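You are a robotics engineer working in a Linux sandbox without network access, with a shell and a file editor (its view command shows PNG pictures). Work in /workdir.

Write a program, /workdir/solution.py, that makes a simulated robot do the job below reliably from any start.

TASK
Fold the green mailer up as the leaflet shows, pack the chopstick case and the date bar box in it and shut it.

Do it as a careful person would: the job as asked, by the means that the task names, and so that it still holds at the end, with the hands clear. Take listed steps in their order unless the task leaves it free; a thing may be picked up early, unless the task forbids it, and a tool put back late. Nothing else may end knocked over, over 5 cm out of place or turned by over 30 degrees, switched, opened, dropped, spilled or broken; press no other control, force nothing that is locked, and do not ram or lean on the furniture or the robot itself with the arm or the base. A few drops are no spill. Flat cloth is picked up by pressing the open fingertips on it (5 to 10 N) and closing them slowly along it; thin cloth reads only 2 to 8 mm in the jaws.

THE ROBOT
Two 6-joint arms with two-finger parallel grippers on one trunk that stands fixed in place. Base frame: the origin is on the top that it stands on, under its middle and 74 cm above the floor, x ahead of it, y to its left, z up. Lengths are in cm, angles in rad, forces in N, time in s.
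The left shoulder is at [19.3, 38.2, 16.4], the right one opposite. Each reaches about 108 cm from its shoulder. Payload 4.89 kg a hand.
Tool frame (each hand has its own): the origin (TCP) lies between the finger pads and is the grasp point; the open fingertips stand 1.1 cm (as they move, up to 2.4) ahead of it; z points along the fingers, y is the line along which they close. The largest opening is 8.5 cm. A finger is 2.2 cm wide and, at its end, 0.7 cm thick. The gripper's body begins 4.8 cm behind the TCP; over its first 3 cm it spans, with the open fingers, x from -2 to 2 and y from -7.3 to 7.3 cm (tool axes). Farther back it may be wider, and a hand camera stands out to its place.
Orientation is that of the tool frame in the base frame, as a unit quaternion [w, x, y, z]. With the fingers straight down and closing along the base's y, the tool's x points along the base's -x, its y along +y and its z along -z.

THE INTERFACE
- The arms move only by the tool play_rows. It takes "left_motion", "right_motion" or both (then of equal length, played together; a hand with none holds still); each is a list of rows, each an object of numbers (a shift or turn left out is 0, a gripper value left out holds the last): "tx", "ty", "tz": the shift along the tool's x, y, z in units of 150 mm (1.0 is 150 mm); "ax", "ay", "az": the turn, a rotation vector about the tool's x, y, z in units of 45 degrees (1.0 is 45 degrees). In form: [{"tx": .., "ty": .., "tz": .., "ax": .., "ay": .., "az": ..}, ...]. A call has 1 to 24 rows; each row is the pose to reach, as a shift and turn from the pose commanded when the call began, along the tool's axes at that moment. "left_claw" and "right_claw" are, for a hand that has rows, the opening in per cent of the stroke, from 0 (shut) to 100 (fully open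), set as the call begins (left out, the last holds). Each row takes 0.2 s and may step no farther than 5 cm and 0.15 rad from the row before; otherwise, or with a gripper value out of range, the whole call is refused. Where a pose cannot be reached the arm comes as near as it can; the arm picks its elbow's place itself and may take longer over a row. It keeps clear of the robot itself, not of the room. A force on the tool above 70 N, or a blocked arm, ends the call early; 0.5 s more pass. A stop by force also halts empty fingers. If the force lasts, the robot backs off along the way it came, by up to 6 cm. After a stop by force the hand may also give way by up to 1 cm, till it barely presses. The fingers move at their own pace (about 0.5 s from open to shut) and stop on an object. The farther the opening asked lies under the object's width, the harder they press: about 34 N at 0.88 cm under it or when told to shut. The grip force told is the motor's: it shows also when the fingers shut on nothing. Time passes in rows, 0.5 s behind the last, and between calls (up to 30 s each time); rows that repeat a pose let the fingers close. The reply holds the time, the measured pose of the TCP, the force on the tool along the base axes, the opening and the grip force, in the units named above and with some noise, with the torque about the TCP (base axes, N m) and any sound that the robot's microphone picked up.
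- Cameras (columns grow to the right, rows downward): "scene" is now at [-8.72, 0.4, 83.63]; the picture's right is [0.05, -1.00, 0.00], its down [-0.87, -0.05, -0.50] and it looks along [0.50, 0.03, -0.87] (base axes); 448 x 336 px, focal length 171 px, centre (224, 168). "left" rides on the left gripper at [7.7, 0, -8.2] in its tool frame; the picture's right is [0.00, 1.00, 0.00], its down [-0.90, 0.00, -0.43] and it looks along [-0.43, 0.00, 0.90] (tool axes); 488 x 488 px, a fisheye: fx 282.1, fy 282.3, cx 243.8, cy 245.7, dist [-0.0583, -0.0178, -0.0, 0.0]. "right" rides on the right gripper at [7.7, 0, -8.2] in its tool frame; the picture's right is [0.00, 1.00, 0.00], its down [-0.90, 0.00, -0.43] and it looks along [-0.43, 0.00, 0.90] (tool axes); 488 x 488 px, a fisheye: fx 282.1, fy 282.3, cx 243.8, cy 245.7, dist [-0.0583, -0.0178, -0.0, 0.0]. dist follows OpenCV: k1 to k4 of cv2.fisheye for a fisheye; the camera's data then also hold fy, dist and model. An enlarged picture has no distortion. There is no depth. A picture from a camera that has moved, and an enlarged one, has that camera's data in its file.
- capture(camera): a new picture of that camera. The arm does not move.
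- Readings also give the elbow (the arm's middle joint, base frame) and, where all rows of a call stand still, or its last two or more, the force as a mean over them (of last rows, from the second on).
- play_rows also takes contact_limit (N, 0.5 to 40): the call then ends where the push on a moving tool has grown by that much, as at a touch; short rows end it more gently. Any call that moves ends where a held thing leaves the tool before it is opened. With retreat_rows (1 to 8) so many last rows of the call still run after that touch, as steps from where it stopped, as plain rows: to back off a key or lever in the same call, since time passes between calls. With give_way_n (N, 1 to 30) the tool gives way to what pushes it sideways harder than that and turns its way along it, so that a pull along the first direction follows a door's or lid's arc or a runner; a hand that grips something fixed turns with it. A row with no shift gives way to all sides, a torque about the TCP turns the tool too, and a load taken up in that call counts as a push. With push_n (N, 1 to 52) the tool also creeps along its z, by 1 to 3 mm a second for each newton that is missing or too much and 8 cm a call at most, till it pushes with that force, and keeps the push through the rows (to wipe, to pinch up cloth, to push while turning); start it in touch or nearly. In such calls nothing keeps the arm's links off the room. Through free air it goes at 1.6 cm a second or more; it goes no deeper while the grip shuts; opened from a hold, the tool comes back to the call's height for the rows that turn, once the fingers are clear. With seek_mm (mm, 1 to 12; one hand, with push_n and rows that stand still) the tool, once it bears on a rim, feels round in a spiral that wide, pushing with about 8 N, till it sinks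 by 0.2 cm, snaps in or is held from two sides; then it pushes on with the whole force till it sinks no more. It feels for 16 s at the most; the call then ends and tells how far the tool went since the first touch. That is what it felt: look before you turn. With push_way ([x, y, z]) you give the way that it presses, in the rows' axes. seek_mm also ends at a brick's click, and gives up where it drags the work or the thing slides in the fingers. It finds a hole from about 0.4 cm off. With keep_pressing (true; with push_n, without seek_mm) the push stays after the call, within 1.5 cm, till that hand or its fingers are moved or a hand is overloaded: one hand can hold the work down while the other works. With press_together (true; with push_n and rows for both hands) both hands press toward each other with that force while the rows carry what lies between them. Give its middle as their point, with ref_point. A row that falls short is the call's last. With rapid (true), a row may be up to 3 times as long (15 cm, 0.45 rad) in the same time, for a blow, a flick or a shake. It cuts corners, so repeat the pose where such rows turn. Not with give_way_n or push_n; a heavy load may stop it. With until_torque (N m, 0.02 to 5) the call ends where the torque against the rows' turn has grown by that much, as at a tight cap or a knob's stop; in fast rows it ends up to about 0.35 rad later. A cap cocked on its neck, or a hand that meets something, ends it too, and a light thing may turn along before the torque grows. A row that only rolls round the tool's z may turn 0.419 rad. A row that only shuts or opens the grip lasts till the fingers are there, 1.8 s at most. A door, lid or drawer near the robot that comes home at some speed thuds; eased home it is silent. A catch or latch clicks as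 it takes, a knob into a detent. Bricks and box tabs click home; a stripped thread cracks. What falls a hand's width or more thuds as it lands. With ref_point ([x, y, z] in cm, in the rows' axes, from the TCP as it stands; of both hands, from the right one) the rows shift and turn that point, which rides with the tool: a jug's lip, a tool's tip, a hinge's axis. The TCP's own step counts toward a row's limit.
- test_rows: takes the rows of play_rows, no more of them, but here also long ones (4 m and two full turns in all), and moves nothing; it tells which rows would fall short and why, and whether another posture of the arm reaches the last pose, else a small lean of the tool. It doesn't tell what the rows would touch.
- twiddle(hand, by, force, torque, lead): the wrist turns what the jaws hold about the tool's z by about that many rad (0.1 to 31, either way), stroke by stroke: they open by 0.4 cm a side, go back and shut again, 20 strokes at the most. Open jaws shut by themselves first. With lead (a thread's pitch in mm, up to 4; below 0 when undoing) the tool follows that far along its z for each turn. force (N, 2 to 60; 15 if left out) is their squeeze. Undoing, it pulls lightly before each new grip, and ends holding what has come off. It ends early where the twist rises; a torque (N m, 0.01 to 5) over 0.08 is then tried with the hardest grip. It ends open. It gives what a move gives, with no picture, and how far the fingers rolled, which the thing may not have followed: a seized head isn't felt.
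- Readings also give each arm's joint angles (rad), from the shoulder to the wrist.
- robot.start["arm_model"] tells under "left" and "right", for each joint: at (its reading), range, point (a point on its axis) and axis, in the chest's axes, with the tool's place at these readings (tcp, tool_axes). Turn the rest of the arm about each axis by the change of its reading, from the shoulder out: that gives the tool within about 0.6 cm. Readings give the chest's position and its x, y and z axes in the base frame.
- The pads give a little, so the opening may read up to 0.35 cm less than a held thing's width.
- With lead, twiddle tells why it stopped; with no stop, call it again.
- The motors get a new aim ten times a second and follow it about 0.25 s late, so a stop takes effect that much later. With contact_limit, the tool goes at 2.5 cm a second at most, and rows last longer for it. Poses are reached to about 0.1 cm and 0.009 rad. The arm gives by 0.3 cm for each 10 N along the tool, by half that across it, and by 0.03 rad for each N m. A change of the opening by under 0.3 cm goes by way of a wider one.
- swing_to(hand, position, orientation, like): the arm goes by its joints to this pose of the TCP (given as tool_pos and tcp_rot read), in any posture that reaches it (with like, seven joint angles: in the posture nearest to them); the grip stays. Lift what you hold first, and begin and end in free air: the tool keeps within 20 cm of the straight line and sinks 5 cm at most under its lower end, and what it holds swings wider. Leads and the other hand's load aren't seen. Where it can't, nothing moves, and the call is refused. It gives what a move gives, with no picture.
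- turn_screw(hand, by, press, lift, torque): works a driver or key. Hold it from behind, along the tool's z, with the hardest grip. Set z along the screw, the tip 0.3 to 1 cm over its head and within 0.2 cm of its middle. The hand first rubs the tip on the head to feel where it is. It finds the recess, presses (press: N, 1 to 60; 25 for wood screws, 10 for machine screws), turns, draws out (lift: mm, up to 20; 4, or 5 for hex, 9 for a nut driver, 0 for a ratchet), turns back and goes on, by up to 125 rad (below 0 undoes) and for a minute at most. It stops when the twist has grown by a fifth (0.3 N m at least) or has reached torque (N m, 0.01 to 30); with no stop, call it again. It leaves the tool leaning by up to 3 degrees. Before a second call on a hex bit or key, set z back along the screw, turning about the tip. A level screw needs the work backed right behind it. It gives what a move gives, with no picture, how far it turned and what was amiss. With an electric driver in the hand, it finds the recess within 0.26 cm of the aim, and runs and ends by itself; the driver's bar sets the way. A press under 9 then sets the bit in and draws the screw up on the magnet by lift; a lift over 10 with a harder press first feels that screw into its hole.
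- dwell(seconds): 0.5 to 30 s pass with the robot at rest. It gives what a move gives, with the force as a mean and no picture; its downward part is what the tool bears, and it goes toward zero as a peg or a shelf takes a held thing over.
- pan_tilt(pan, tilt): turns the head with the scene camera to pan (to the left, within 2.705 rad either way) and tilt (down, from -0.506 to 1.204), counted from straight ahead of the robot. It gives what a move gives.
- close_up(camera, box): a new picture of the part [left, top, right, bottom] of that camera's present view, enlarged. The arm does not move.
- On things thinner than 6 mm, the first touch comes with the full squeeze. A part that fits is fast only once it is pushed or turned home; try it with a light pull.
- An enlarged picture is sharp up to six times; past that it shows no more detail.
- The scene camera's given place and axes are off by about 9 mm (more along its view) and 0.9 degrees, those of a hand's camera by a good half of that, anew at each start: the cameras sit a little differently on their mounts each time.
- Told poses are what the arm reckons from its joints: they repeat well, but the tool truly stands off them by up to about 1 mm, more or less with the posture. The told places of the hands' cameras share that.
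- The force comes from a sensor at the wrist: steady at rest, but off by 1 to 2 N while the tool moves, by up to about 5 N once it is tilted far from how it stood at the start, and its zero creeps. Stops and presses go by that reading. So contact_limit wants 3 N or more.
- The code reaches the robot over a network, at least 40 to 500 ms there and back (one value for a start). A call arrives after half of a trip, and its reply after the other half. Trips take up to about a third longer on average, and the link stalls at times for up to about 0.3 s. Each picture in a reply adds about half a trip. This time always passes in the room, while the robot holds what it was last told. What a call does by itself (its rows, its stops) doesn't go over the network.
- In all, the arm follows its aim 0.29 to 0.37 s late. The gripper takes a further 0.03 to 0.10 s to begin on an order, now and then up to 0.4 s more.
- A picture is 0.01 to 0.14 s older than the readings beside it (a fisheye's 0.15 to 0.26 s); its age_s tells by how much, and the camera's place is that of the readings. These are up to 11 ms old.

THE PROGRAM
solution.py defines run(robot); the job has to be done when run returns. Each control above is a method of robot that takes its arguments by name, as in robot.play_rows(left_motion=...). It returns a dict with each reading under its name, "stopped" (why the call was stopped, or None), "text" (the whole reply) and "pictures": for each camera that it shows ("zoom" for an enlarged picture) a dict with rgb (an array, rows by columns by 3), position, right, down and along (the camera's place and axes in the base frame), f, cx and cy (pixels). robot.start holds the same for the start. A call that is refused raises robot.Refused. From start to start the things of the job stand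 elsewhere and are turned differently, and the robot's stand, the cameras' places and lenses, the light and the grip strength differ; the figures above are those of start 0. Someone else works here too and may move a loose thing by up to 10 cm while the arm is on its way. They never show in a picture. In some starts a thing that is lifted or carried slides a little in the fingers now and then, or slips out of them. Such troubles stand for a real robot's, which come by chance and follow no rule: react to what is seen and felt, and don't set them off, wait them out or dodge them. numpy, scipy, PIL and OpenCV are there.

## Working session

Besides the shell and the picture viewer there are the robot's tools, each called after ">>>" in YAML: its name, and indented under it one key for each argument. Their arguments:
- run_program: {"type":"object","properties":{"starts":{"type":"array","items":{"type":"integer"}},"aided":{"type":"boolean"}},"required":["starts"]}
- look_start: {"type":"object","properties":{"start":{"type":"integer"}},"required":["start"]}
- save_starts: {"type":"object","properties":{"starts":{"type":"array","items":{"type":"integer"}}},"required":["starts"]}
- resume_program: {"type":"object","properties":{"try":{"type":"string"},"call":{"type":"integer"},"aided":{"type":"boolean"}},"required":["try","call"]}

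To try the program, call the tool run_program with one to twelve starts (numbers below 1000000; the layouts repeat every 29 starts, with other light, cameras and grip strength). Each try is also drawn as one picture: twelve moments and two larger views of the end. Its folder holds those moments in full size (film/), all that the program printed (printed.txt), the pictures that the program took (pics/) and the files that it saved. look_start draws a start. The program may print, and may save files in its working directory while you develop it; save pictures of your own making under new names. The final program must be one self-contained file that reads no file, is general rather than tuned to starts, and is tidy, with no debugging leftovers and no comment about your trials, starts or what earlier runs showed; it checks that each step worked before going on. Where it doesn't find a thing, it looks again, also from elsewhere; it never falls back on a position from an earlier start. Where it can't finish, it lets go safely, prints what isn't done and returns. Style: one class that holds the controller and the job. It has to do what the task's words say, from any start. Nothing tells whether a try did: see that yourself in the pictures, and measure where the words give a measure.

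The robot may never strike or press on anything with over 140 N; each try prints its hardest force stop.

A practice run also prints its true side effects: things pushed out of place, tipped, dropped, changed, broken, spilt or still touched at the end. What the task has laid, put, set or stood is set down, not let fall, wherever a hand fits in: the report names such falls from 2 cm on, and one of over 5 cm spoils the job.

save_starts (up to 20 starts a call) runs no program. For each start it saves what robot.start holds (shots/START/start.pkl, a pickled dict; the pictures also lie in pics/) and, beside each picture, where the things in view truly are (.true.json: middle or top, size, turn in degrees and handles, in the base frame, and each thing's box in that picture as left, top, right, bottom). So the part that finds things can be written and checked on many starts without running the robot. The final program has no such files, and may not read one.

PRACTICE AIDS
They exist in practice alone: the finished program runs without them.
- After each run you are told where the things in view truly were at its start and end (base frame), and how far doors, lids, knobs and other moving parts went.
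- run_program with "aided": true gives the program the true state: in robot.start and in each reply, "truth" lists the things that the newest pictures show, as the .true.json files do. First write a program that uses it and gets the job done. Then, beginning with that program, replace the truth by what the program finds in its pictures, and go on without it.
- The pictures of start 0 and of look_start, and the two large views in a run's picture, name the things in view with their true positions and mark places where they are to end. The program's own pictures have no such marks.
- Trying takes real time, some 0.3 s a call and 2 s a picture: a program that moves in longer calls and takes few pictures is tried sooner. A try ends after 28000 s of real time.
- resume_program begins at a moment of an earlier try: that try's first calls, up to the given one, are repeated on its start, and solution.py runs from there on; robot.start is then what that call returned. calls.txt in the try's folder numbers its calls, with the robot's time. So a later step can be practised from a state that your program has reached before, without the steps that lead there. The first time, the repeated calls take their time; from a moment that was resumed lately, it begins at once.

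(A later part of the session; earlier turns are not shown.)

```bash
cd /workdir && ls && cat dev/core.py
```

```text
dev
pics
runs
shots
solution.py
start0
tmp
import cv2
import numpy as np
from scipy.optimize import least_squares
from scipy.spatial.transform import Rotation

HANDS = ("left", "right")
UP = np.array([0.0, 0.0, 1.0])
DOWN = -UP
STROKE = 8.5
CLEAR_OF_FOOT = 34.0
SHUT_TIP = np.array([0.0, 0.0, 2.4])


def unit(v):
    v = np.asarray(v, float)
    return v / np.linalg.norm(v)


def spin(axis, angle):
    return Rotation.from_rotvec(unit(axis) * angle).as_matrix()


def rotvec(R):
    return Rotation.from_matrix(R).as_rotvec()


def axes(z, x):
    """Tool axes with the fingers along z and the camera's side as near to x as can be."""
    z = unit(z)
    x = unit(np.asarray(x, float) - z * np.dot(x, z))
    return np.column_stack([x, np.cross(z, x), z])


def tip_ahead(width):
    """How far the fingertips stand ahead of the TCP at this opening."""
    return 1.1 + 0.94 * (np.sqrt(5.706 ** 2 - (width / 2 - 0.51) ** 2) - 4.3)


def line(a, b, step=4.8, turn=0.14, roll=None):
    """Poses from a (left out) to b; roll picks the way round the tool's own z."""
    tilt = np.cross(a[1][:, 2], b[1][:, 2])
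    size = np.arctan2(np.linalg.norm(tilt), a[1][:, 2] @ b[1][:, 2])
    tilt = tilt / (np.linalg.norm(tilt) + 1e-12) * size
    rest = (Rotation.from_rotvec(tilt).as_matrix() @ a[1]).T @ b[1]
    twist = np.arctan2(rest[1, 0], rest[0, 0])
    if roll:
        twist -= 2 * np.pi * np.sign(twist)
    n = int(max(1, np.ceil(max(np.linalg.norm(b[0] - a[0]) / step, np.hypot(size, twist) / turn) - 1e-6)))
    return [(a[0] + (b[0] - a[0]) * t, Rotation.from_rotvec(tilt * t).as_matrix() @ a[1] @ spin(UP, twist * t))
            for t in np.arange(1, n + 1) / n]


class Job:
    def __init__(self, robot):
        self.robot = robot
        self.reply = robot.start
        self.model = robot.start.get("arm_model")
        self.chest = np.array(robot.start["chest position"], float)
        self.aim = {h: self.pose(h) for h in HANDS}
        self.place = np.zeros(3)

    # ---- the arms

    def pose(self, hand):
        w, x, y, z = self.reply[hand + "_tcp_rot"]
        return np.array(self.reply[hand + "_tool_pos"], float), Rotation.from_quat([x, y, z, w]).as_matrix()

    def force(self, hand):
        return np.array(self.reply[hand + "_contact_force"], float)

    def forward(self, hand, joints):
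        """The TCP's pose, and each joint's point and axis, at these joint angles."""
        m = self.model[hand]
        R, t, points, ways = np.eye(3), self.chest.copy(), [], []
        for angle, at, point, axis in zip(joints, m["at"], np.array(m["point"]), np.array(m["axis"])):
            points.append(R @ point + t)
            ways.append(R @ axis)
            if axis.any():
                turn = cv2.Rodrigues(unit(axis) * (angle - at))[0]
                R, t = R @ turn, t + R @ (point - turn @ point)
        return R @ m["tcp"] + t, R @ np.array(m["tool_axes"]).T, np.array(points), np.array(ways)

    def inverse(self, hand, pose, joints):
        joints = np.array(joints, float)
        for _ in range(12):
            p, R, points, ways = self.forward(hand, joints)
            miss = np.r_[pose[0] - p, 30 * rotvec(pose[1] @ R.T)]
            if np.linalg.norm(miss) < 0.05:
                break
            J = np.hstack([np.cross(ways, p - points), 30 * ways]).T
            joints += np.clip(J.T @ np.linalg.solve(J @ J.T + 0.3 * np.eye(6), miss), -0.4, 0.4)
        return joints

    def route(self, hand, stops, step=4.8):
        """Poses through these stops, rolling the way that the wrist's range allows."""
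        path, last, joints = [], self.aim[hand], self.reply[hand + "_joint angles"]
        for stop in stops:
            options = []
            for roll in (False, True):
                leg, q = line(last, stop, step, roll=roll), joints
                for pose in leg:
                    q = self.inverse(hand, pose, q)
                options.append((abs(q[6]), leg, q))
                if abs(q[6]) < 2.95:
                    break
            _, leg, joints = min(options, key=lambda o: o[0])
            path, last = path + leg, stop
        return path

    def rows(self, hand, poses):
        p0, R0 = self.aim[hand]
        keys = ("tx", "ty", "tz", "ax", "ay", "az")
        return [dict(zip(keys, map(float, np.r_[R0.T @ (p - p0) / 15, rotvec(R0.T @ R) / (np.pi / 4)])))
                for p, R in poses]

    def play(self, paths, widths=None, **options):
        """Play paths (hand: poses) together. False if a stop or the arm's reach ended them."""
        todo = {}
        for hand, path in paths.items():
            todo[hand], last = [], self.aim[hand]
            for pose in path:
                todo[hand] += line(last, pose, 4.95, 0.148)
                last = pose
        count = max(map(len, todo.values()))
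        todo = {h: p + p[-1:] * (count - len(p)) for h, p in todo.items()}
        claws = {h + "_claw": float(np.clip(100 * w / STROKE, 0, 100)) for h, w in (widths or {}).items()}
        while count:
            n = min(count, 20 if count > 24 else 24)
            while any(np.linalg.norm(rotvec(self.aim[h][1].T @ R)) > 2.9 for h in todo for _, R in todo[h][:n]):
                n -= 1
            motion = {h + "_motion": self.rows(h, p[:n]) for h, p in todo.items()}
            self.reply = self.robot.play_rows(**motion, **claws, **options)
            stopped = self.reply["stopped"]
            short = [h for h in todo if any(k.startswith(h + " hand out of reach") for k in self.reply)]
            self.note(stopped, short)
            for h in todo:
                self.aim[h] = self.pose(h) if stopped or h in short else todo[h][n - 1]
            if stopped and "left the tool" in stopped:
                near = lambda h: min(range(n), key=lambda k: np.linalg.norm(todo[h][k][0] - self.aim[h][0]))
                return self.play({h: p[min(near(h) + 1, count - 1):] for h, p in todo.items()}, **options)
            if stopped or short:
                return False
            todo, count, claws = {h: p[n:] for h, p in todo.items()}, count - n, {}
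        return True

    def move(self, hand, *stops, width=None, step=4.8, **options):
        return self.play({hand: self.route(hand, stops, step)}, None if width is None else {hand: width}, **options)

    def over(self, hand, pose, height):
        """Poses that go up to a height, round the arm's own foot and down to this pose."""
        foot = np.array(self.model[hand]["point"][0][:2]) + self.chest[:2]
        ends = [(np.r_[p[:2], max(p[2], height)], R) for p, R in (self.aim[hand], pose)]
        rise = self.route(hand, ends[:1]) if ends[0][0][2] > self.aim[hand][0][2] else []
        across = self.route(hand, ends)[max(len(rise), 1):]
        radii = [np.linalg.norm(p[:2] - foot) for p, _ in ends]
        for k, (p, R) in enumerate(across):
            least = min(np.interp(k + 1, [0, len(across)], radii), CLEAR_OF_FOOT)
            out = p[:2] - foot
            across[k] = np.r_[foot + unit(out) * max(np.linalg.norm(out), least), p[2]], R
        return rise + across + (line(ends[1], pose) if ends[1][0][2] > pose[0][2] else [])

    def hop(self, hand, pose, height=14.0, width=None):
        return self.play({hand: self.over(hand, pose, height)}, None if width is None else {hand: width})

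    def note(self, stopped, short):
        pass

    # ---- the mailer's frame: u along its length, v toward the lid, z up from the table

    @property
    def frame(self):
        return spin(UP, self.place[2])

    def at(self, point):
        return np.r_[self.place[:2], 0.0] + self.frame @ np.asarray(point, float)

    def local(self, point):
        return self.frame.T @ (point - np.r_[self.place[:2], 0.0])

    def tool(self, point, R, part=SHUT_TIP):
        """The TCP's pose that puts this part of the tool on a point, all in the mailer's frame."""
        R = self.frame @ R
        return self.at(point) - R @ np.asarray(part, float), R
```

```bash
cd /workdir && cat dev/steps.py && cat dev/dbg.py && cat dev/mk.sh dev/last.sh
```

```text
CARD = 0.3
GIVE = 0.035
HALF_U, HALF_V, WALL = 10.33, 6.4, 6.7
U, V = np.array([1.0, 0.0, 0.0]), np.array([0.0, 1.0, 0.0])


class Trouble(Exception):
    """A step did not come out as it should."""


def arc(a, b, step):
    return np.radians(np.linspace(a, b, int(np.ceil(abs(b - a) / step)) + 1))


def leaning(u, v, camera):
    """Tool axes with the wrist leaning by these degrees toward u and v."""
    return axes(-np.array([np.tan(np.radians(u)), np.tan(np.radians(v)), 1.0]), camera)


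class Steps(Job):
    def hand(self, side):
        """The hand on this side (+1 or -1 along u) of the mailer."""
        return HANDS[int(side * np.sin(self.place[2]) < 0)]

    def must(self, done, what):
        if not done:
            raise Trouble(what)

    def run(self, hand, poses, width=None):
        self.must(self.play({hand: list(poses)}, None if width is None else {hand: width}), "a move was cut short")

    def reach(self, hand, pose, height=14.0, width=None):
        self.must(self.hop(hand, pose, height, width), "a move was cut short")

    def wait(self, seconds):
        self.reply = self.robot.dwell(seconds=seconds)

    def push(self, hand):
        return self.frame.T @ self.force(hand)

    def rise(self, hand, height, width=None):
        p, R = self.aim[hand]
        self.run(hand, [(np.r_[p[:2], max(p[2], height)], R)], width)

    def hold_down(self, hand, u, v, camera, width, force=26.0, height=14.0):
        R, tip = axes(DOWN, camera), (0, 0, tip_ahead(width))
        self.reach(hand, self.tool((u, v, CARD + 0.6), R, tip), height, width)
        idle = self.push(hand)[2]
        self.must(self.move(hand, self.tool((u, v, CARD - 0.04 * force), R, tip), step=0.28), "the press was cut short")
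        self.must(self.push(hand)[2] - idle > 0.6 * force, "nothing is under the holding fingers")

    def pry(self, hand, hinge, out, length, force, top=60, height=14.0):
        """Lift a flat panel by the friction of the shut fingers on its edge."""
        R = axes(DOWN, out)
        at = lambda r, z: self.tool(np.asarray(hinge, float) + out * (r + 1.1) + UP * z, R)
        self.reach(hand, at(length + 0.8, 0.5), height, 0)
        idle, r = self.push(hand) @ out, length - 0.1
        self.run(hand, [at(length + 0.75, 0.25), at(length + 0.6, 0.05), at(length + 0.4, -0.05), at(length + 0.15, -0.05), at(r, -0.05)])
        for _ in range(5):
            missing = force - (self.push(hand) @ out - idle)
            if abs(missing) < 0.15 * force:
                break
            r -= GIVE * missing
            self.run(hand, [at(r, -0.05)])
        self.must(abs(missing) < 0.3 * force, "the panel's edge was not felt")
        off = r + GIVE * (force - missing) - length
        self.place[:2] += (self.frame @ out)[:2] * off
        r -= off
        self.run(hand, [at(r * np.cos(a), r * np.sin(a) - 0.03) for a in np.radians([2, 5, 9, 14, 20, 27, 35, 43, 51, 60]) * top / 60])
        self.f(hand, 'pried off %.2f' % off)
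        a = np.radians(top)
        self.run(hand, [at((length + 0.6) * np.cos(a), (length + 0.6) * np.sin(a)), at(length + 0.7, length * np.sin(a))])

    def handle(self, u, slope=0.0, wall=90.0, camera=-U):
        """The pinch on the front wall, with the base sloping up from the back crease."""
        b, w = np.radians([slope, wall])
        along = np.array([0, -np.cos(w), np.sin(w)])
        return self.tool(np.array([u, HALF_V * (1 - 2 * np.cos(b)), 0.15 + 2 * HALF_V * np.sin(b)]) + 3.85 * along, axes(-along, camera))

    def pinch_front(self, side):
        hand, R = self.hand(side), axes(DOWN, side * U)
        pad = lambda a, gap=0.0: self.tool((4 * side, -HALF_V - WALL * np.cos(a) - 0.15 * np.sin(a) - gap + 2.5, min(WALL * np.sin(a) - 1.1, 4.0)), R, (0, 0, tip_ahead(5)))
        self.reach(hand, pad(np.radians(20), 0.6), 9.0, 5)
        self.run(hand, [pad(a) for a in arc(20, 70, 8)] + [self.handle(4 * side, camera=side * U)])
        self.run(hand, [self.aim[hand]] * 3, 0)

    def slide(self, side, place, slope=1.5):
        start, poses = self.place.copy(), []
        way = np.asarray(place, float) - start
        n = int(np.ceil(max(np.linalg.norm(way[:2]) / 1.2, abs(way[2]) / 0.04, 1)))
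        for k in range(n + 1):
            self.place = start + way * k / n
            poses.append(self.handle(4 * side, slope, camera=side * U))
        self.run(self.hand(side), poses)

    def raise_back(self, side):
        grip, free = self.hand(side), self.hand(-side)
        handle = lambda slope: self.handle(4 * side, slope, camera=side * U)
        self.run(grip, [handle(0)])
        self.hold_down(free, -5.5 * side, 10.4, V, 6)
        self.run(grip, [handle(a) for a in np.linspace(0, 76, 17)]); self.f(grip, 'base up'); self.truth()
        self.wait(3)
        self.run(grip, [handle(a) for a in np.linspace(76, 30, 8)]); self.f(grip, 'base 30')
        self.rise(free, 14); self.truth()
        self.slide(side, self.place + [8.5, 0, 0], 30)
        R = leaning(0, 25, -side * U)
        front = R[:, 1] * np.sign(-R[1, 1])

        def behind(angle, gap=0.0):
            a = np.radians(angle)
            return self.tool(np.array([-12.6 * side, HALF_V + 16 * np.cos(a) + 0.15 * np.sin(a), 0.15 + 16 * np.sin(a)]) - front * (0.75 + gap), R)
        self.reach(free, behind(16, 3.2), 20, 0)
        self.run(grip, [handle(a) for a in np.linspace(30, 0, 8)]); self.f(grip, 'base 0'); self.truth()
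        self.run(free, [behind(16, g) for g in (2, 1, 0)]); self.f(free, 'behind')
        lid = np.linspace(16, 90, 18)
        slopes = np.interp(lid, [16, 30, 45, 65, 90], [0, 10, 25, 38, 45])
        self.must(self.play({free: [behind(a) for a in lid], grip: [handle(a) for a in slopes]}), "a move was cut short")
        self.f(grip, 'V'); self.f(free); self.truth()
        self.wait(6)
        self.run(grip, [handle(a) for a in np.linspace(45, 1.5, 8)])
        self.run(free, [behind(a) for a in np.linspace(90, 52, 6)]); self.truth()
        p, R = self.aim[free]
        self.run(free, [(p + self.frame @ U * -9 * side, R)])

    def fold_front(self, side):
        hand, R = self.hand(side), axes(DOWN, -V)
        self.run(hand, [self.handle(4 * side, camera=side * U)])
        self.hold_down(self.hand(-side), -5 * side, 3, -V, 6, 26)
        self.run(hand, [self.aim[hand]] * 2, 5)

        def against(a):
            if a <= np.pi / 2:
                return self.tool((6 * side, -HALF_V - WALL * np.cos(a) - 0.15 * np.sin(a) - 1.1, WALL * np.sin(a) - 1.0), R)
            return self.tool((6 * side, -HALF_V - 5.7 * np.cos(a) - 0.15 * np.sin(a) - 1.1, 0.15 + 5.7 * np.sin(a) - 0.15 * np.cos(a)), R)
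        self.reach(hand, against(np.radians(22)), 11, 0)
        self.run(hand, [against(a) for a in arc(22, 144, 10)]); self.f(hand, 'over'); self.truth()
        self.wait(8)
        self.run(hand, [against(a) for a in arc(144, 60, 15)])

    def tuck_ear(self, side, end):
        """Sweep an ear (end: -1 front, +1 back) round its crease till it lies against its wall."""
        hand = self.hand(side)
        turns = [0, 30, 60, 90, 120, 145, 170]
        if end < 0:
            keys = [[84, 84, 84, 82, 76, 68, 64], [4.6] * 7, [0, 8, 15, 22, 25, 18, 10], [35, 33, 22, 5, -8, -18, -15]]
        else:
            keys = [[84, 84, 84, 80, 72, 62, 56], [5.2, 5, 4.8, 4.6, 4.6, 4.6, 4.6], [35, 35, 30, 25, 25, 18, 10], [-10, -10, -10, -8, -10, -18, -15]]

        def finger(turn, gap=0.0):
            wall, radius, lean_u, lean_v = (np.interp(turn, turns, k) for k in keys)
            a, t = np.radians([wall, turn])
            up, inward = np.array([0, end * np.cos(a), np.sin(a)]), np.array([0, -end * np.sin(a), np.cos(a)])
            back = side * U * np.sin(t) - inward * np.cos(t)
            point = np.array([10 * side, HALF_V * end, 0.15]) + radius * (side * U * np.cos(t) + inward * np.sin(t))
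            point += up * max(1.4 - point[2], 0.3) / up[2]
            R = leaning(side * lean_u, end * lean_v, side * U)
            return self.tool(point + back * (0.15 + 1.1 * abs(back @ R[:, 0]) + 0.75 * abs(back @ R[:, 1]) + gap), R)
        p, R = finger(0, 2.2)
        outside = p + self.frame @ (U * side * 3.5 + UP * 0.6) if end > 0 else p + self.frame @ (V * -1.5 + UP * 0.6)
        self.reach(hand, (outside, R), 12, 0)
        self.run(hand, [(p + UP * 0.6, R), finger(0, 1)] + [finger(t) for t in np.linspace(0, 90, 8)]); self.f(hand, 'ear 90'); self.truth(hand)
        self.run(hand, [finger(t) for t in np.linspace(100, 170, 7)]); self.f(hand, 'ear'); self.truth(hand)
        self.wait(3)
        R = leaning(side * 12, 0, side * U)
        self.run(hand, [finger(145), self.tool((5.4 * side, 1.8 * end, 2), R), self.tool((4.4 * side, 0.5 * end, 2), R), self.tool((5.5 * side, 0, 9), R)]); self.truth(hand)

    def raise_side(self, side):
        hand, out = self.hand(side), side * U
        R = axes(DOWN, out)
        self.pry(hand, 17.72 * out, out, 6.6, 9, height=12)

        def inner(a):
            if a <= np.pi / 2:
                return self.tool(out * (17.72 + 6.6 * np.cos(a) + 0.15 * np.sin(a) + 1.1) + UP * (6.6 * np.sin(a) - 1), R)
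            return self.tool(out * (17.72 + 5.6 * np.cos(a) + 0.15 * np.sin(a) + 1.1) + UP * (0.15 + 5.6 * np.sin(a) - 0.4 * np.cos(a)), R)
        self.run(hand, [inner(a) for a in arc(18, 180, 10)]); self.f(hand, 'inner')
        self.wait(3)
        outer = lambda a: self.tool(out * (HALF_U + 1.1 + 7.35 * np.cos(a) + 0.1 * np.sin(a)) + UP * (0.05 + 6.6 * np.sin(a)), R)
        self.run(hand, [inner(a) for a in arc(180, 70, 22)] + [self.tool(out * 20.5 + UP * 3, R), self.tool(out * 19.7 + UP * 0.4, R), self.tool(out * 19.3 + UP * 0.1, R)]); self.truth(hand)
        self.run(hand, [outer(a) for a in np.radians([0, 2, 5, 9, 14, 20, 28, 36, 45, 55, 65, 75, 85, 89])]); self.f(hand, 'outer'); self.truth(hand)
        self.run(hand, [outer(a) for a in arc(89, 30, 15)]); self.truth(hand)

    def roll_side(self, side):
        hand = self.hand(side)

        def straddle(u, z, lean, width):
            R = leaning(side * lean, 0, -V)
            return self.tool((side * u, 0, z), R, (0, side * np.sign(R[0, 1]) * width / 2, tip_ahead(width)))

        def raising(angle):
            a = np.radians(angle)
            return straddle(HALF_U + 5.7 * np.cos(a) + 0.15 * np.sin(a), 0.15 + 5.7 * np.sin(a), 15, 8.5)
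        self.reach(hand, straddle(17.2, 3.4, 15, 8.5), 16, 8.5); self.truth(hand)
        self.run(hand, [raising(a) for a in (35, 45, 55, 65, 75, 83, 88)]); self.f(hand, 'raised'); self.truth(hand)
        self.run(hand, [straddle(10.7, 6.4, 15, 7)], None)
        self.run(hand, [straddle(10.7, 6.4, 15, 5.5)], 7)
        self.run(hand, [straddle(10.6, z, lean, 5.5) for z, lean in ((6.4, 15), (6.4, 15), (5.8, 11), (5.1, 7), (4.4, 3), (3.7, 0))], 5.5); self.f(hand, 'down'); self.truth(hand)
        widths = [5.5, 4.4, 3.3, 2.2, 1.1]
        for now, then in zip(widths, widths[1:]):
            self.run(hand, [straddle(10.6, 3.7, 0, then)], now); self.f(hand, 'w'); self.truth(hand)
        self.run(hand, [self.aim[hand]] * 3, 0); self.f(hand, 'shut'); self.truth(hand)

import os, builtins, pickle
np.set_printoptions(precision=2,suppress=True,linewidth=200)
_log=open('log.txt','w')
def print(*a): builtins.print(*a,file=_log,flush=True)
START=int(os.getcwd().split('start')[-1].split('_')[0]) if 'start' in os.getcwd() else -1
class Dbg(Steps):
    def __init__(s,robot):
        if 'chest position' not in robot.start: robot.start.update(robot.dwell(seconds=0.5))
        super().__init__(robot)
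        if s.model is None: s.model=ARM
        s.T={}
    def note(s,stopped,short):
        if stopped and 'changed by as much' not in stopped: print('STOP',stopped[:110])
        for k,v in s.reply.items():
            if 'out of reach' in k or 'sound' in k or 'hear' in k or 'micro' in k: print('  !!',k[:30],str(v)[:200])
    def truth(s,cam='scene',tag=''):
        r=s.robot.capture(camera=cam); T={t['name'].replace('green mailer ',''):t for t in r.get('truth',[])}; s.T=T
        m=T.get('green mailer')
        print('  t=%.0f'%s.reply['clock'],tag,'M',(m['centre'],m['yaw'],m['tilt']) if m else None,{''.join(w[0] for w in n.split()) if ' ' in n else n:t['now'] for n,t in sorted(T.items()) if 'now' in t and abs(t['now'])>0.9})
        return T
    def setM(s,x,y,yaw): s.place=np.array([x,y,np.radians(yaw)],float)
    def sync(s,cam='scene'):
        m=s.truth(cam)['green mailer']; print('  est',s.place[:2],np.degrees(s.place[2])); s.setM(*m['centre'][:2],m['yaw'])
    def f(s,h,tag=''):
        p,R=s.pose(h); w=s.reply[h+'_gripper_width']
        print(tag,h[0],'tip',s.local(p+R[:,2]*tip_ahead(w)),'err',s.frame.T@(p-s.aim[h][0]),'F',s.frame.T@s.force(h),'w',w)
    def above(s,h,pose,z): return (np.r_[pose[0][:2],max(z,pose[0][2])],pose[1])
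    def home(s):
        s.play({h:s.over(h,(np.array([42,36*k,26.]),axes(DOWN,(0,k,0))),26) for h,k in zip(HANDS,(1,-1))},{'left':0,'right':0})
    def must(s,done,what):
        if not done:
            print('FAILED',what); s.f('left'); s.f('right'); s.truth('scene'); raise Trouble(what)
ARM={'left': {'at': [-1.29085, -0.35099, 0.0, 2.09056, 1.73992, 1.5708, -1.29085], 'range': [[-2.96706, 2.96706], [-1.65806, 1.95477], [0.0, 0.0], [0.03491, 2.86234], [-1.15192, 4.76475], [-2.96706, 2.96706], [-3.05433, 3.05433]], 'point': [[6.0, 42.0, 0.0], [19.26, 38.19, 0.0], [19.26, 38.19, 0.0], [2.64, 27.76, 39.91], [13.31, 64.9, 33.33], [25.52, 61.39, 33.33], [28.28, 71.01, 23.33]], 'axis': [[0.0, 0.0, -1.0], [-0.9611, 0.2763, 0.0], [0.0, 0.0, 0.0], [-0.9611, 0.2763, 0.0], [0.9611, -0.2763, 0.0], [0.2763, 0.9611, 0.0003], [-0.0002, -0.0003, 1.0]], 'slides': [False, False, False, False, False, False, False], 'tcp': [28.29, 71.01, 9.13], 'tool_axes': [[-1.0, -0.0001, -0.0002], [-0.0001, 1.0, 0.0003], [0.0002, 0.0003, -1.0]]}, 'right': {'at': [0.06056, 0.14678, 0.0, 1.64602, 1.79245, 1.57062, 0.06091], 'range': [[-2.96706, 2.96706], [-1.65806, 1.95477], [0.0, 0.0], [0.03491, 2.86234], [-1.15192, 4.76475], [-2.96706, 2.96706], [-3.05433, 3.05433]], 'point': [[6.0, -42.0, 0.0], [5.16, -28.23, 0.0], [5.16, -28.23, 0.0], [12.16, -40.92, 42.05], [50.33, -38.61, 33.41], [49.56, -25.93, 33.41], [59.54, -25.32, 23.41]], 'axis': [[0.0, 0.0, 1.0], [-0.0606, 0.9982, 0.0], [0.0, 0.0, 0.0], [-0.0606, 0.9982, 0.0], [0.0606, -0.9982, 0.0], [-0.9982, -0.0606, 0.0004], [-0.0004, 0.0001, -1.0]], 'slides': [False, False, False, False, False, False, False], 'tcp': [59.53, -25.32, 9.21], 'tool_axes': [[-1.0, 0.0002, 0.0004], [0.0002, 1.0, 0.0001], [-0.0004, 0.0001, -1.0]]}}

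def run(robot):
    try: main(Dbg(robot),robot)
    except Trouble: pass
cd /workdir; cat dev/core.py dev/steps.py dev/dbg.py - > solution.py; python3 -c "import ast;ast.parse(open('solution.py').read())"; date +%T
cd /workdir; date +%T; for D in $(ls -d runs/*/ | tail -${1:-1}); do echo $D; f=$(find $D -name log.txt); cut -c1-${2:-220} $f; tail -1 $D/calls.txt; done
```

```bash
cd /workdir && cat dev/col.py && cat tmp/e1.py && cat dev/vis.py && ls runs 2>/dev/null | tail; ls -d */ 
```

```text
import numpy as np, cv2
exec(open('/workdir/dev/core.py').read()); exec(open('/workdir/dev/steps.py').read())
def T(axis,pt,deg):
    R=spin(axis,np.radians(deg)); M=np.eye(4); M[:3,:3]=R; p=np.array([*pt,0.15]); M[:3,3]=p-R@p; return M
def panels(fw=0,bw=0,lid=0,flap=0,fe=(0,0),be=(0,0),ow=(0,0),wt=(0,0),iw=(0,0),wing=(0,0)):
    rect=lambda a,b,c,d:[(a,c),(b,c),(b,d),(a,d)]
    P={'base':(np.eye(4),rect(-10.33,10.33,-6.4,6.4))}
    F=T((-1,0,0),(0,-6.4),fw); B=T((1,0,0),(0,6.4),bw); L=B@T((1,0,0),(0,13.1),lid); K=L@T((1,0,0),(0,25.6),flap)
    P['fw']=(F,rect(-10,10,-13.1,-6.4)); P['bw']=(B,rect(-10,10,6.4,13.1)); P['lid']=(L,rect(-9.2,9.2,13.1,25.6))
    P['flap']=(K,[(-8.8,25.6),(8.8,25.6),(8.8,30),(8.1,31.1),(7,31.7),(-7,31.7),(-8.1,31.1),(-8.8,30)])
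    for k,s in enumerate((-1,1)):
        n='-+'[k]; ax=(0,-s,0); m=lambda L,e=1:[(s*a,e*b) for a,b in L]
        ear=[(10,6.7),(15.95,6.7),(15.95,11.4),(13.6,12.7),(10,12.9)]
        P['fe'+n]=(F@T(ax,(s*10,0),fe[k]),m(ear,-1)); P['be'+n]=(B@T(ax,(s*10,0),be[k]),m(ear))
        O=T(ax,(s*10.33,0),ow[k]); W=O@T(ax,(s*17.03,0),wt[k]); I=W@T(ax,(s*17.72,0),iw[k])
        P['ow'+n]=(O,m(rect(10.33,17.03,-6.55,6.55))); P['wt'+n]=(W,m(rect(17.03,17.72,-6.4,6.4))); P['iw'+n]=(I,m([(17.72,-6.15),(24.3,-5.9),(24.3,5.9),(17.72,6.15)]))
        P['wing'+n]=(L@T(ax,(s*9.2,0),wing[k]),m([(9.2,13.4),(11,14.1),(12.6,15.5),(13.8,17),(14.8,18.7),(14.8,23),(9.4,24.9),(9.2,24.9)]))
    return P
def gripper(w):
    ta=tip_ahead(w); G={}
    def slab(poly,hx,step=0.3):
        pts=[]
        for a,b in zip(poly,poly[1:]+poly[:1]):
            n=int(np.ceil(np.hypot(*np.subtract(b,a))/step))+1; pts+=list(np.linspace(a,b,n))
        pts=np.array(pts); return np.array([(x,s*y,z) for y,z in pts for x in np.linspace(-hx,hx,5) for s in (1,-1)])
    def bar(a,b,r):
        a,b=np.array(a),np.array(b); t=unit(b-a); n=np.array([-t[1],t[0]])
        return [tuple(p) for p in (a+n*r,b+n*r,b+(t+n)*r*.7,b+t*r,b+(t-n)*r*.7,b-n*r,a-n*r,a-(t+n)*r*.7,a-t*r,a-(t-n)*r*.7)]
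    h=w/2; k=w/8.5; drv=(5.6+0.65*np.sqrt(k),2.4-8.8-2.3*k)
    G['pad']=slab([(h,ta),(h+.75,ta),(h+1.25,ta-3.75),(h,ta-3.75)],1.1)
    G['fol']=slab([(h+.1,ta-3.75),(h+1.25,ta-3.75),(h+2.75,ta-4.4),(h+3.15,ta-5.1),(h+.2,ta-5.0)],1.35)
    G['knk']=slab(bar((h+.8,ta-4.55),(1.32,2.4-10.15),.6),1.95)
    G['cpl']=slab(bar((h+2.55,ta-5.1),drv,.75),1.35)
    G['palm']=slab([(0,-6.3),(2,-6.3),(4.3,-8),(4.3,-10.5),(0,-10.5)],2.0,.5)
    G['body']=np.array([(3.8*np.cos(a),3.8*np.sin(a),z) for a in np.arange(0,6.28,.26) for z in np.arange(-9.6,-30,-.8)])
    c=np.linspace(-1.45,1.45,4); al=np.array([-.43,0,.9]); dn=np.array([-.9,0,-.43])
    G['cam']=np.array([np.array([7.7,y,-8.2])+al*(a-1.7)+dn*b for a in c for b in c for y in c]+[(x,0,-10.5-(7.5-x)*.55) for x in np.arange(3.8,7.5,.5)])
    G['box']=np.array([(x,y,z) for x in (-3.3,-4.4,-5.5) for y in (-1.5,0,1.5) for z in np.linspace(-8.3,-12.4,6)])
    return G
def pdist(M,poly,X):
    q=(X-M[:3,3])@M[:3,:3]; poly=np.array(poly,float); d=np.full(len(q),1e9); ins=np.zeros(len(q),bool)
    for a,b in zip(poly,np.roll(poly,-1,0)):
        e=b-a; t=np.clip((q[:,:2]-a)@e/(e@e+1e-12),0,1); d=np.minimum(d,np.linalg.norm(q[:,:2]-a-t[:,None]*e,axis=1))
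        ins^=((a[1]>q[:,1])!=(b[1]>q[:,1]))&(q[:,0]<a[0]+(q[:,1]-a[1])*e[0]/(e[1]+1e-12))
    h=np.abs(q[:,2]-.15)-.15
    return np.where(ins,h,np.hypot(d,np.maximum(h,0)))
def world(pose,w): return {n:g@pose[1].T+pose[0] for n,g in gripper(w).items()}
def check(pose,w,P,lim=0.4,other=None,skip=()):
    out=[]; G=world(pose,w)
    for n,X in G.items():
        if X[:,2].min()<lim and n!='pad': out.append('%s/table %.1f'%(n,X[:,2].min()))
        for m,(M,poly) in P.items():
            if n+'/'+m in skip: continue
            d=pdist(M,poly,X).min()
            if d<lim: out.append('%s/%s %.2f'%(n,m,d))
    if other is not None:
        from scipy.spatial import cKDTree
        O=np.vstack(list(world(*other).values())); t=cKDTree(O)
        d,n=min((t.query(X)[0].min(),n) for n,X in G.items())
        if d<2: out.append('%s/OTHER %.1f'%(n,d))
    return ', '.join(out)
exec([l for l in open('/workdir/dev/dbg.py') if l.startswith('ARM=')][0])
class Off(Steps):
    def __init__(s): s.place=np.zeros(3); s.model=ARM; s.chest=np.array([0,0,16.41])
    def q(s,hand,pose,place=(30,0,90)):
        "joint 6 and wrist radius for a pose given in the mailer's frame"
        Z=spin(UP,np.radians(place[2])); P=(Z@pose[0]+[*place[:2],0],Z@pose[1]); k=1 if hand=='left' else -1
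        q=np.array([0.4,0.1,0,2.0,2.1,1.571,0.4-1.571]); cur=s.forward(hand,q)[:2]
        for p in line(cur,P): q=s.inverse(hand,p,q)
        f=s.forward(hand,q); w=f[2][6]
        return 'q6 %4.0f r %.1f'%(np.degrees(q[6]),np.linalg.norm(w[:2]-[6,42*k]))+('' if np.linalg.norm(f[0]-P[0])<.2 else ' MISS')
import sys; sys.path.insert(0,'/workdir/dev')
from col import *
b=Off()
def earpose(s,e,wall,ang,lu,lv,r=4.6,z=0.9,gap=0):
    a,t=np.radians([wall,ang]); up=np.array([0,e*np.cos(a),np.sin(a)]); inw=np.array([0,-e*np.sin(a),np.cos(a)]); out=s*U
    d=out*np.cos(t)+inw*np.sin(t); n=out*np.sin(t)-inw*np.cos(t)
    q=np.array([s*10,e*6.4,0.15])+d*r; q=q+up*(max(z,q[2]+0.3)-q[2])/up[2]
    R=leaning(s*lu,lv,s*U); half=0.15+1.1*abs(n@R[:,0])+0.75*abs(n@R[:,1])
    return b.tool(q+n*(half+gap),R)
hold=(b.tool((-5,0,.3),axes(DOWN,-U),(0,0,tip_ahead(7.5))),7.5)
for fw in (76,82,84,86): print(fw,check(*hold,panels(fw=fw,bw=fw),.3))
print('front')
for ang,wall,lu,lv in ((0,74,0,-35),(0,84,0,-35),(30,84,8,-32),(60,84,15,-20),(90,82,18,0),(120,76,15,15),(145,68,8,20),(165,64,0,15)):
    p=earpose(1,-1,wall,ang,lu,lv); print(ang,np.round(p[0]+p[1]@SHUT_TIP,1),b.q('left',p),check(p,0,panels(fw=wall,bw=66,fe=(0,ang)),other=hold))
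print('back')
for ang,wall,lu,lv,r in ((0,62,35,-10,5.2),(0,84,35,-10,5.2),(30,84,35,-10,5.0),(60,84,30,-10,4.8),(90,80,25,-15,4.6),(120,72,18,-20,4.6),(145,62,8,-20,4.6),(165,56,0,-15,4.6)):
    p=earpose(1,1,wall,ang,lu,lv,r); print(ang,np.round(p[0]+p[1]@SHUT_TIP,1),b.q('left',p),check(p,0,panels(fw=76,bw=wall,be=(0,ang)),other=hold))
import numpy as np, cv2, json
from PIL import Image
def load(f):
    c=json.load(open(f.replace('.png','.json'))); c={k:(np.array(v) if isinstance(v,list) else v) for k,v in c.items()}
    c['rgb']=np.array(Image.open(f).convert('RGB')); return c
def project(c,P):
    d=np.asarray(P,float)-c['position']; x,y,z=d@c['right'],d@c['down'],d@c['along']
    if c.get('model')=='fisheye':
        r=np.hypot(x,y)+1e-9; t=np.arctan2(r,z); k=c['dist']; td=t*(1+k[0]*t**2+k[1]*t**4+k[2]*t**6+k[3]*t**8)
        td=np.where(t<1.25,td,9)
        return np.stack([c['f']*td*x/r+c['cx'],c['fy']*td*y/r+c['cy']],-1)
    z=np.where(z>1e-3,z,1e-3)
    return np.stack([c['f']*x/z+c['cx'],c['f']*y/z+c['cy']],-1)
def ortho(c,cen,yaw,ur,vr,s=20,z=0.3):
    u=np.arange(ur[0],ur[1],1/s); v=np.arange(vr[1],vr[0],-1/s); U,V=np.meshgrid(u,v); a=np.radians(yaw)
    P=np.stack([cen[0]+U*np.cos(a)-V*np.sin(a),cen[1]+U*np.sin(a)+V*np.cos(a),U*0+z],-1)
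    p=project(c,P).astype(np.float32)
    return cv2.remap(c['rgb'],p[...,0],p[...,1],cv2.INTER_CUBIC)
def grid(im,ur,vr,s,step=2):
    im=im.copy(); o=im.copy()
    for u in range(int(np.ceil(ur[0]/step))*step,int(ur[1])+1,step):
        x=int((u-ur[0])*s); cv2.line(o,(x,0),(x,im.shape[0]),(255,255,255),1); cv2.putText(im,str(u),(x+2,12),0,0.4,(255,255,0),1)
    for v in range(int(np.ceil(vr[0]/step))*step,int(vr[1])+1,step):
        y=int((vr[1]-v)*s); cv2.line(o,(0,y),(im.shape[1],y),(255,255,255),1); cv2.putText(im,str(v),(2,y-2),0,0.4,(255,255,0),1)
    return cv2.addWeighted(im,0.85,o,0.15,0)
017_start29
017_start58
018_start58
019_start0
019_start29
019_start58
020_start0
020_start29
020_start58
021_start0
dev/
pics/
runs/
shots/
start0/
tmp/
```

```bash
cd /workdir && ls runs/021_start0 runs/021_start0/pics | head -80; cat runs/021_start0/calls.txt | tail -25; cat runs/021_start0/log.txt 2>/dev/null | tail -30; tail -30 solution.py
```

```text
runs/021_start0:
calls.txt
film
film.png
log.txt
pics
printed.txt
solution.py

runs/021_start0/pics:
055_scene.json
055_scene.png
064_scene.json
064_scene.png
068_scene.json
068_scene.png
077_scene.json
077_scene.png
079_scene.json
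079_scene.png
37 75.8 s play_rows
38 75.9 s capture
39 77.0 s play_rows
40 79.5 s play_rows
41 80.4 s play_rows
42 80.5 s capture
43 81.5 s play_rows
44 85.2 s play_rows
45 87.1 s play_rows
46 88.5 s play_rows
47 92.3 s play_rows
48 95.8 s play_rows
49 95.9 s capture
50 104.5 s dwell
51 106.6 s play_rows
52 106.8 s capture
53 110.3 s play_rows
54 111.4 s play_rows
55 112.6 s play_rows
56 115.8 s play_rows
57 117.9 s play_rows
58 119.8 s play_rows
59 119.9 s capture
60 121.6 s play_rows
61 121.8 s capture
  t=80  M ([29.9, -0.1, 0.2], 90.0, 0) {'fw': 89.2}
  est [0. 0.] 0.0
over r tip [-5.98 -3.22  3.92] err [ 0.02 -0.23  0.3 ] F [-0.3 -7.9  4.4] w 0.0
  t=96  M ([29.9, -0.1, 0.2], 90.0, 0) {'bw': 65.5, 'fw': 139.8, 'lfe': -8.8, 'rfe': -8.8}
  t=107  M ([29.8, -0.1, 0.2], 90.0, 0) {'bw': 65.5, 'fw': 83.1}
STOP stopped in row 3 (left hand): the held thing left the tool; the commanded pose is now the measured one
  t=120  M ([29.9, -0.1, 0.2], 90.0, 0) {'bw': 65.4, 'fw': 82.6}
  est [29.9 -0.1] 90.0
  !! left hand out of reach, approa row 5 (row 5: the arm would meet the robot's body; short by 1.8 cm and 0.052 rad)
FAILED a move was cut short
 l tip [18.88  7.92 10.4 ] err [0. 0. 0.] F [ 2.7 -1.   0.1] w 0.0
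 r tip [-6.46 -0.03  0.24] err [ 0.04 -0.03  0.72] F [-4.2  1.  20.3] w 7.31
  t=122  M ([29.9, -0.1, 0.2], 90.0, 0) {'bw': 65.4, 'fw': 82.2}
        r=s.robot.capture(camera=cam); T={t['name'].replace('green mailer ',''):t for t in r.get('truth',[])}; s.T=T
        m=T.get('green mailer')
        print('  t=%.0f'%s.reply['clock'],tag,'M',(m['centre'],m['yaw'],m['tilt']) if m else None,{''.join(w[0] for w in n.split()) if ' ' in n else n:t['now'] for n,t in sorted(T.items()) if 'now' in t and abs(t['now'])>0.9})
        return T
    def setM(s,x,y,yaw): s.place=np.array([x,y,np.radians(yaw)],float)
    def sync(s,cam='scene'):
        m=s.truth(cam)['green mailer']; print('  est',s.place[:2],np.degrees(s.place[2])); s.setM(*m['centre'][:2],m['yaw'])
    def f(s,h,tag=''):
        p,R=s.pose(h); w=s.reply[h+'_gripper_width']
        print(tag,h[0],'tip',s.local(p+R[:,2]*tip_ahead(w)),'err',s.frame.T@(p-s.aim[h][0]),'F',s.frame.T@s.force(h),'w',w)
    def above(s,h,pose,z): return (np.r_[pose[0][:2],max(z,pose[0][2])],pose[1])
    def home(s):
        s.play({h:s.over(h,(np.array([42,36*k,26.]),axes(DOWN,(0,k,0))),26) for h,k in zip(HANDS,(1,-1))},{'left':0,'right':0})
    def must(s,done,what):
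        if not done:
            print('FAILED',what); s.f('left'); s.f('right'); s.truth('scene'); raise Trouble(what)
ARM={'left': {'at': [-1.29085, -0.35099, 0.0, 2.09056, 1.73992, 1.5708, -1.29085], 'range': [[-2.96706, 2.96706], [-1.65806, 1.95477], [0.0, 0.0], [0.03491, 2.86234], [-1.15192, 4.76475], [-2.96706, 2.96706], [-3.05433, 3.05433]], 'point': [[6.0, 42.0, 0.0], [19.26, 38.19, 0.0], [19.26, 38.19, 0.0], [2.64, 27.76, 39.91], [13.31, 64.9, 33.33], [25.52, 61.39, 33.33], [28.28, 71.01, 23.33]], 'axis': [[0.0, 0.0, -1.0], [-0.9611, 0.2763, 0.0], [0.0, 0.0, 0.0], [-0.9611, 0.2763, 0.0], [0.9611, -0.2763, 0.0], [0.2763, 0.9611, 0.0003], [-0.0002, -0.0003, 1.0]], 'slides': [False, False, False, False, False, False, False], 'tcp': [28.29, 71.01, 9.13], 'tool_axes': [[-1.0, -0.0001, -0.0002], [-0.0001, 1.0, 0.0003], [0.0002, 0.0003, -1.0]]}, 'right': {'at': [0.06056, 0.14678, 0.0, 1.64602, 1.79245, 1.57062, 0.06091], 'range': [[-2.96706, 2.96706], [-1.65806, 1.95477], [0.0, 0.0], [0.03491, 2.86234], [-1.15192, 4.76475], [-2.96706, 2.96706], [-3.05433, 3.05433]], 'point': [[6.0, -42.0, 0.0], [5.16, -28.23, 0.0], [5.16, -28.23, 0.0], [12.16, -40.92, 42.05], [50.33, -38.61, 33.41], [49.56, -25.93, 33.41], [59.54, -25.32, 23.41]], 'axis': [[0.0, 0.0, 1.0], [-0.0606, 0.9982, 0.0], [0.0, 0.0, 0.0], [-0.0606, 0.9982, 0.0], [0.0606, -0.9982, 0.0], [-0.9982, -0.0606, 0.0004], [-0.0004, 0.0001, -1.0]], 'slides': [False, False, False, False, False, False, False], 'tcp': [59.53, -25.32, 9.21], 'tool_axes': [[-1.0, 0.0002, 0.0004], [0.0002, 1.0, 0.0001], [-0.0004, 0.0001, -1.0]]}}

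def run(robot):
    try: main(Dbg(robot),robot)
    except Trouble: pass
def main(b,robot):
    b.sync()
    b.fold_front(-1); b.truth()
    b.reach('right',b.tool((-22,-8,14),axes(DOWN,-U))); b.rise('left',14); b.reach('left',b.tool((22,-8,14),axes(DOWN,U)))
    b.hold_down('right',-6.5,0,-U,7,22); b.sync()
    b.tuck_ear(1,1); b.tuck_ear(1,-1)
    b.rise('right',11); b.hold_down('right',-6,0,-U,4,24,11)
    b.raise_side(1); b.roll_side(1)
    b.run('left',[b.aim['left']]*3,4); b.truth('left'); b.rise('left',16); b.truth()
```

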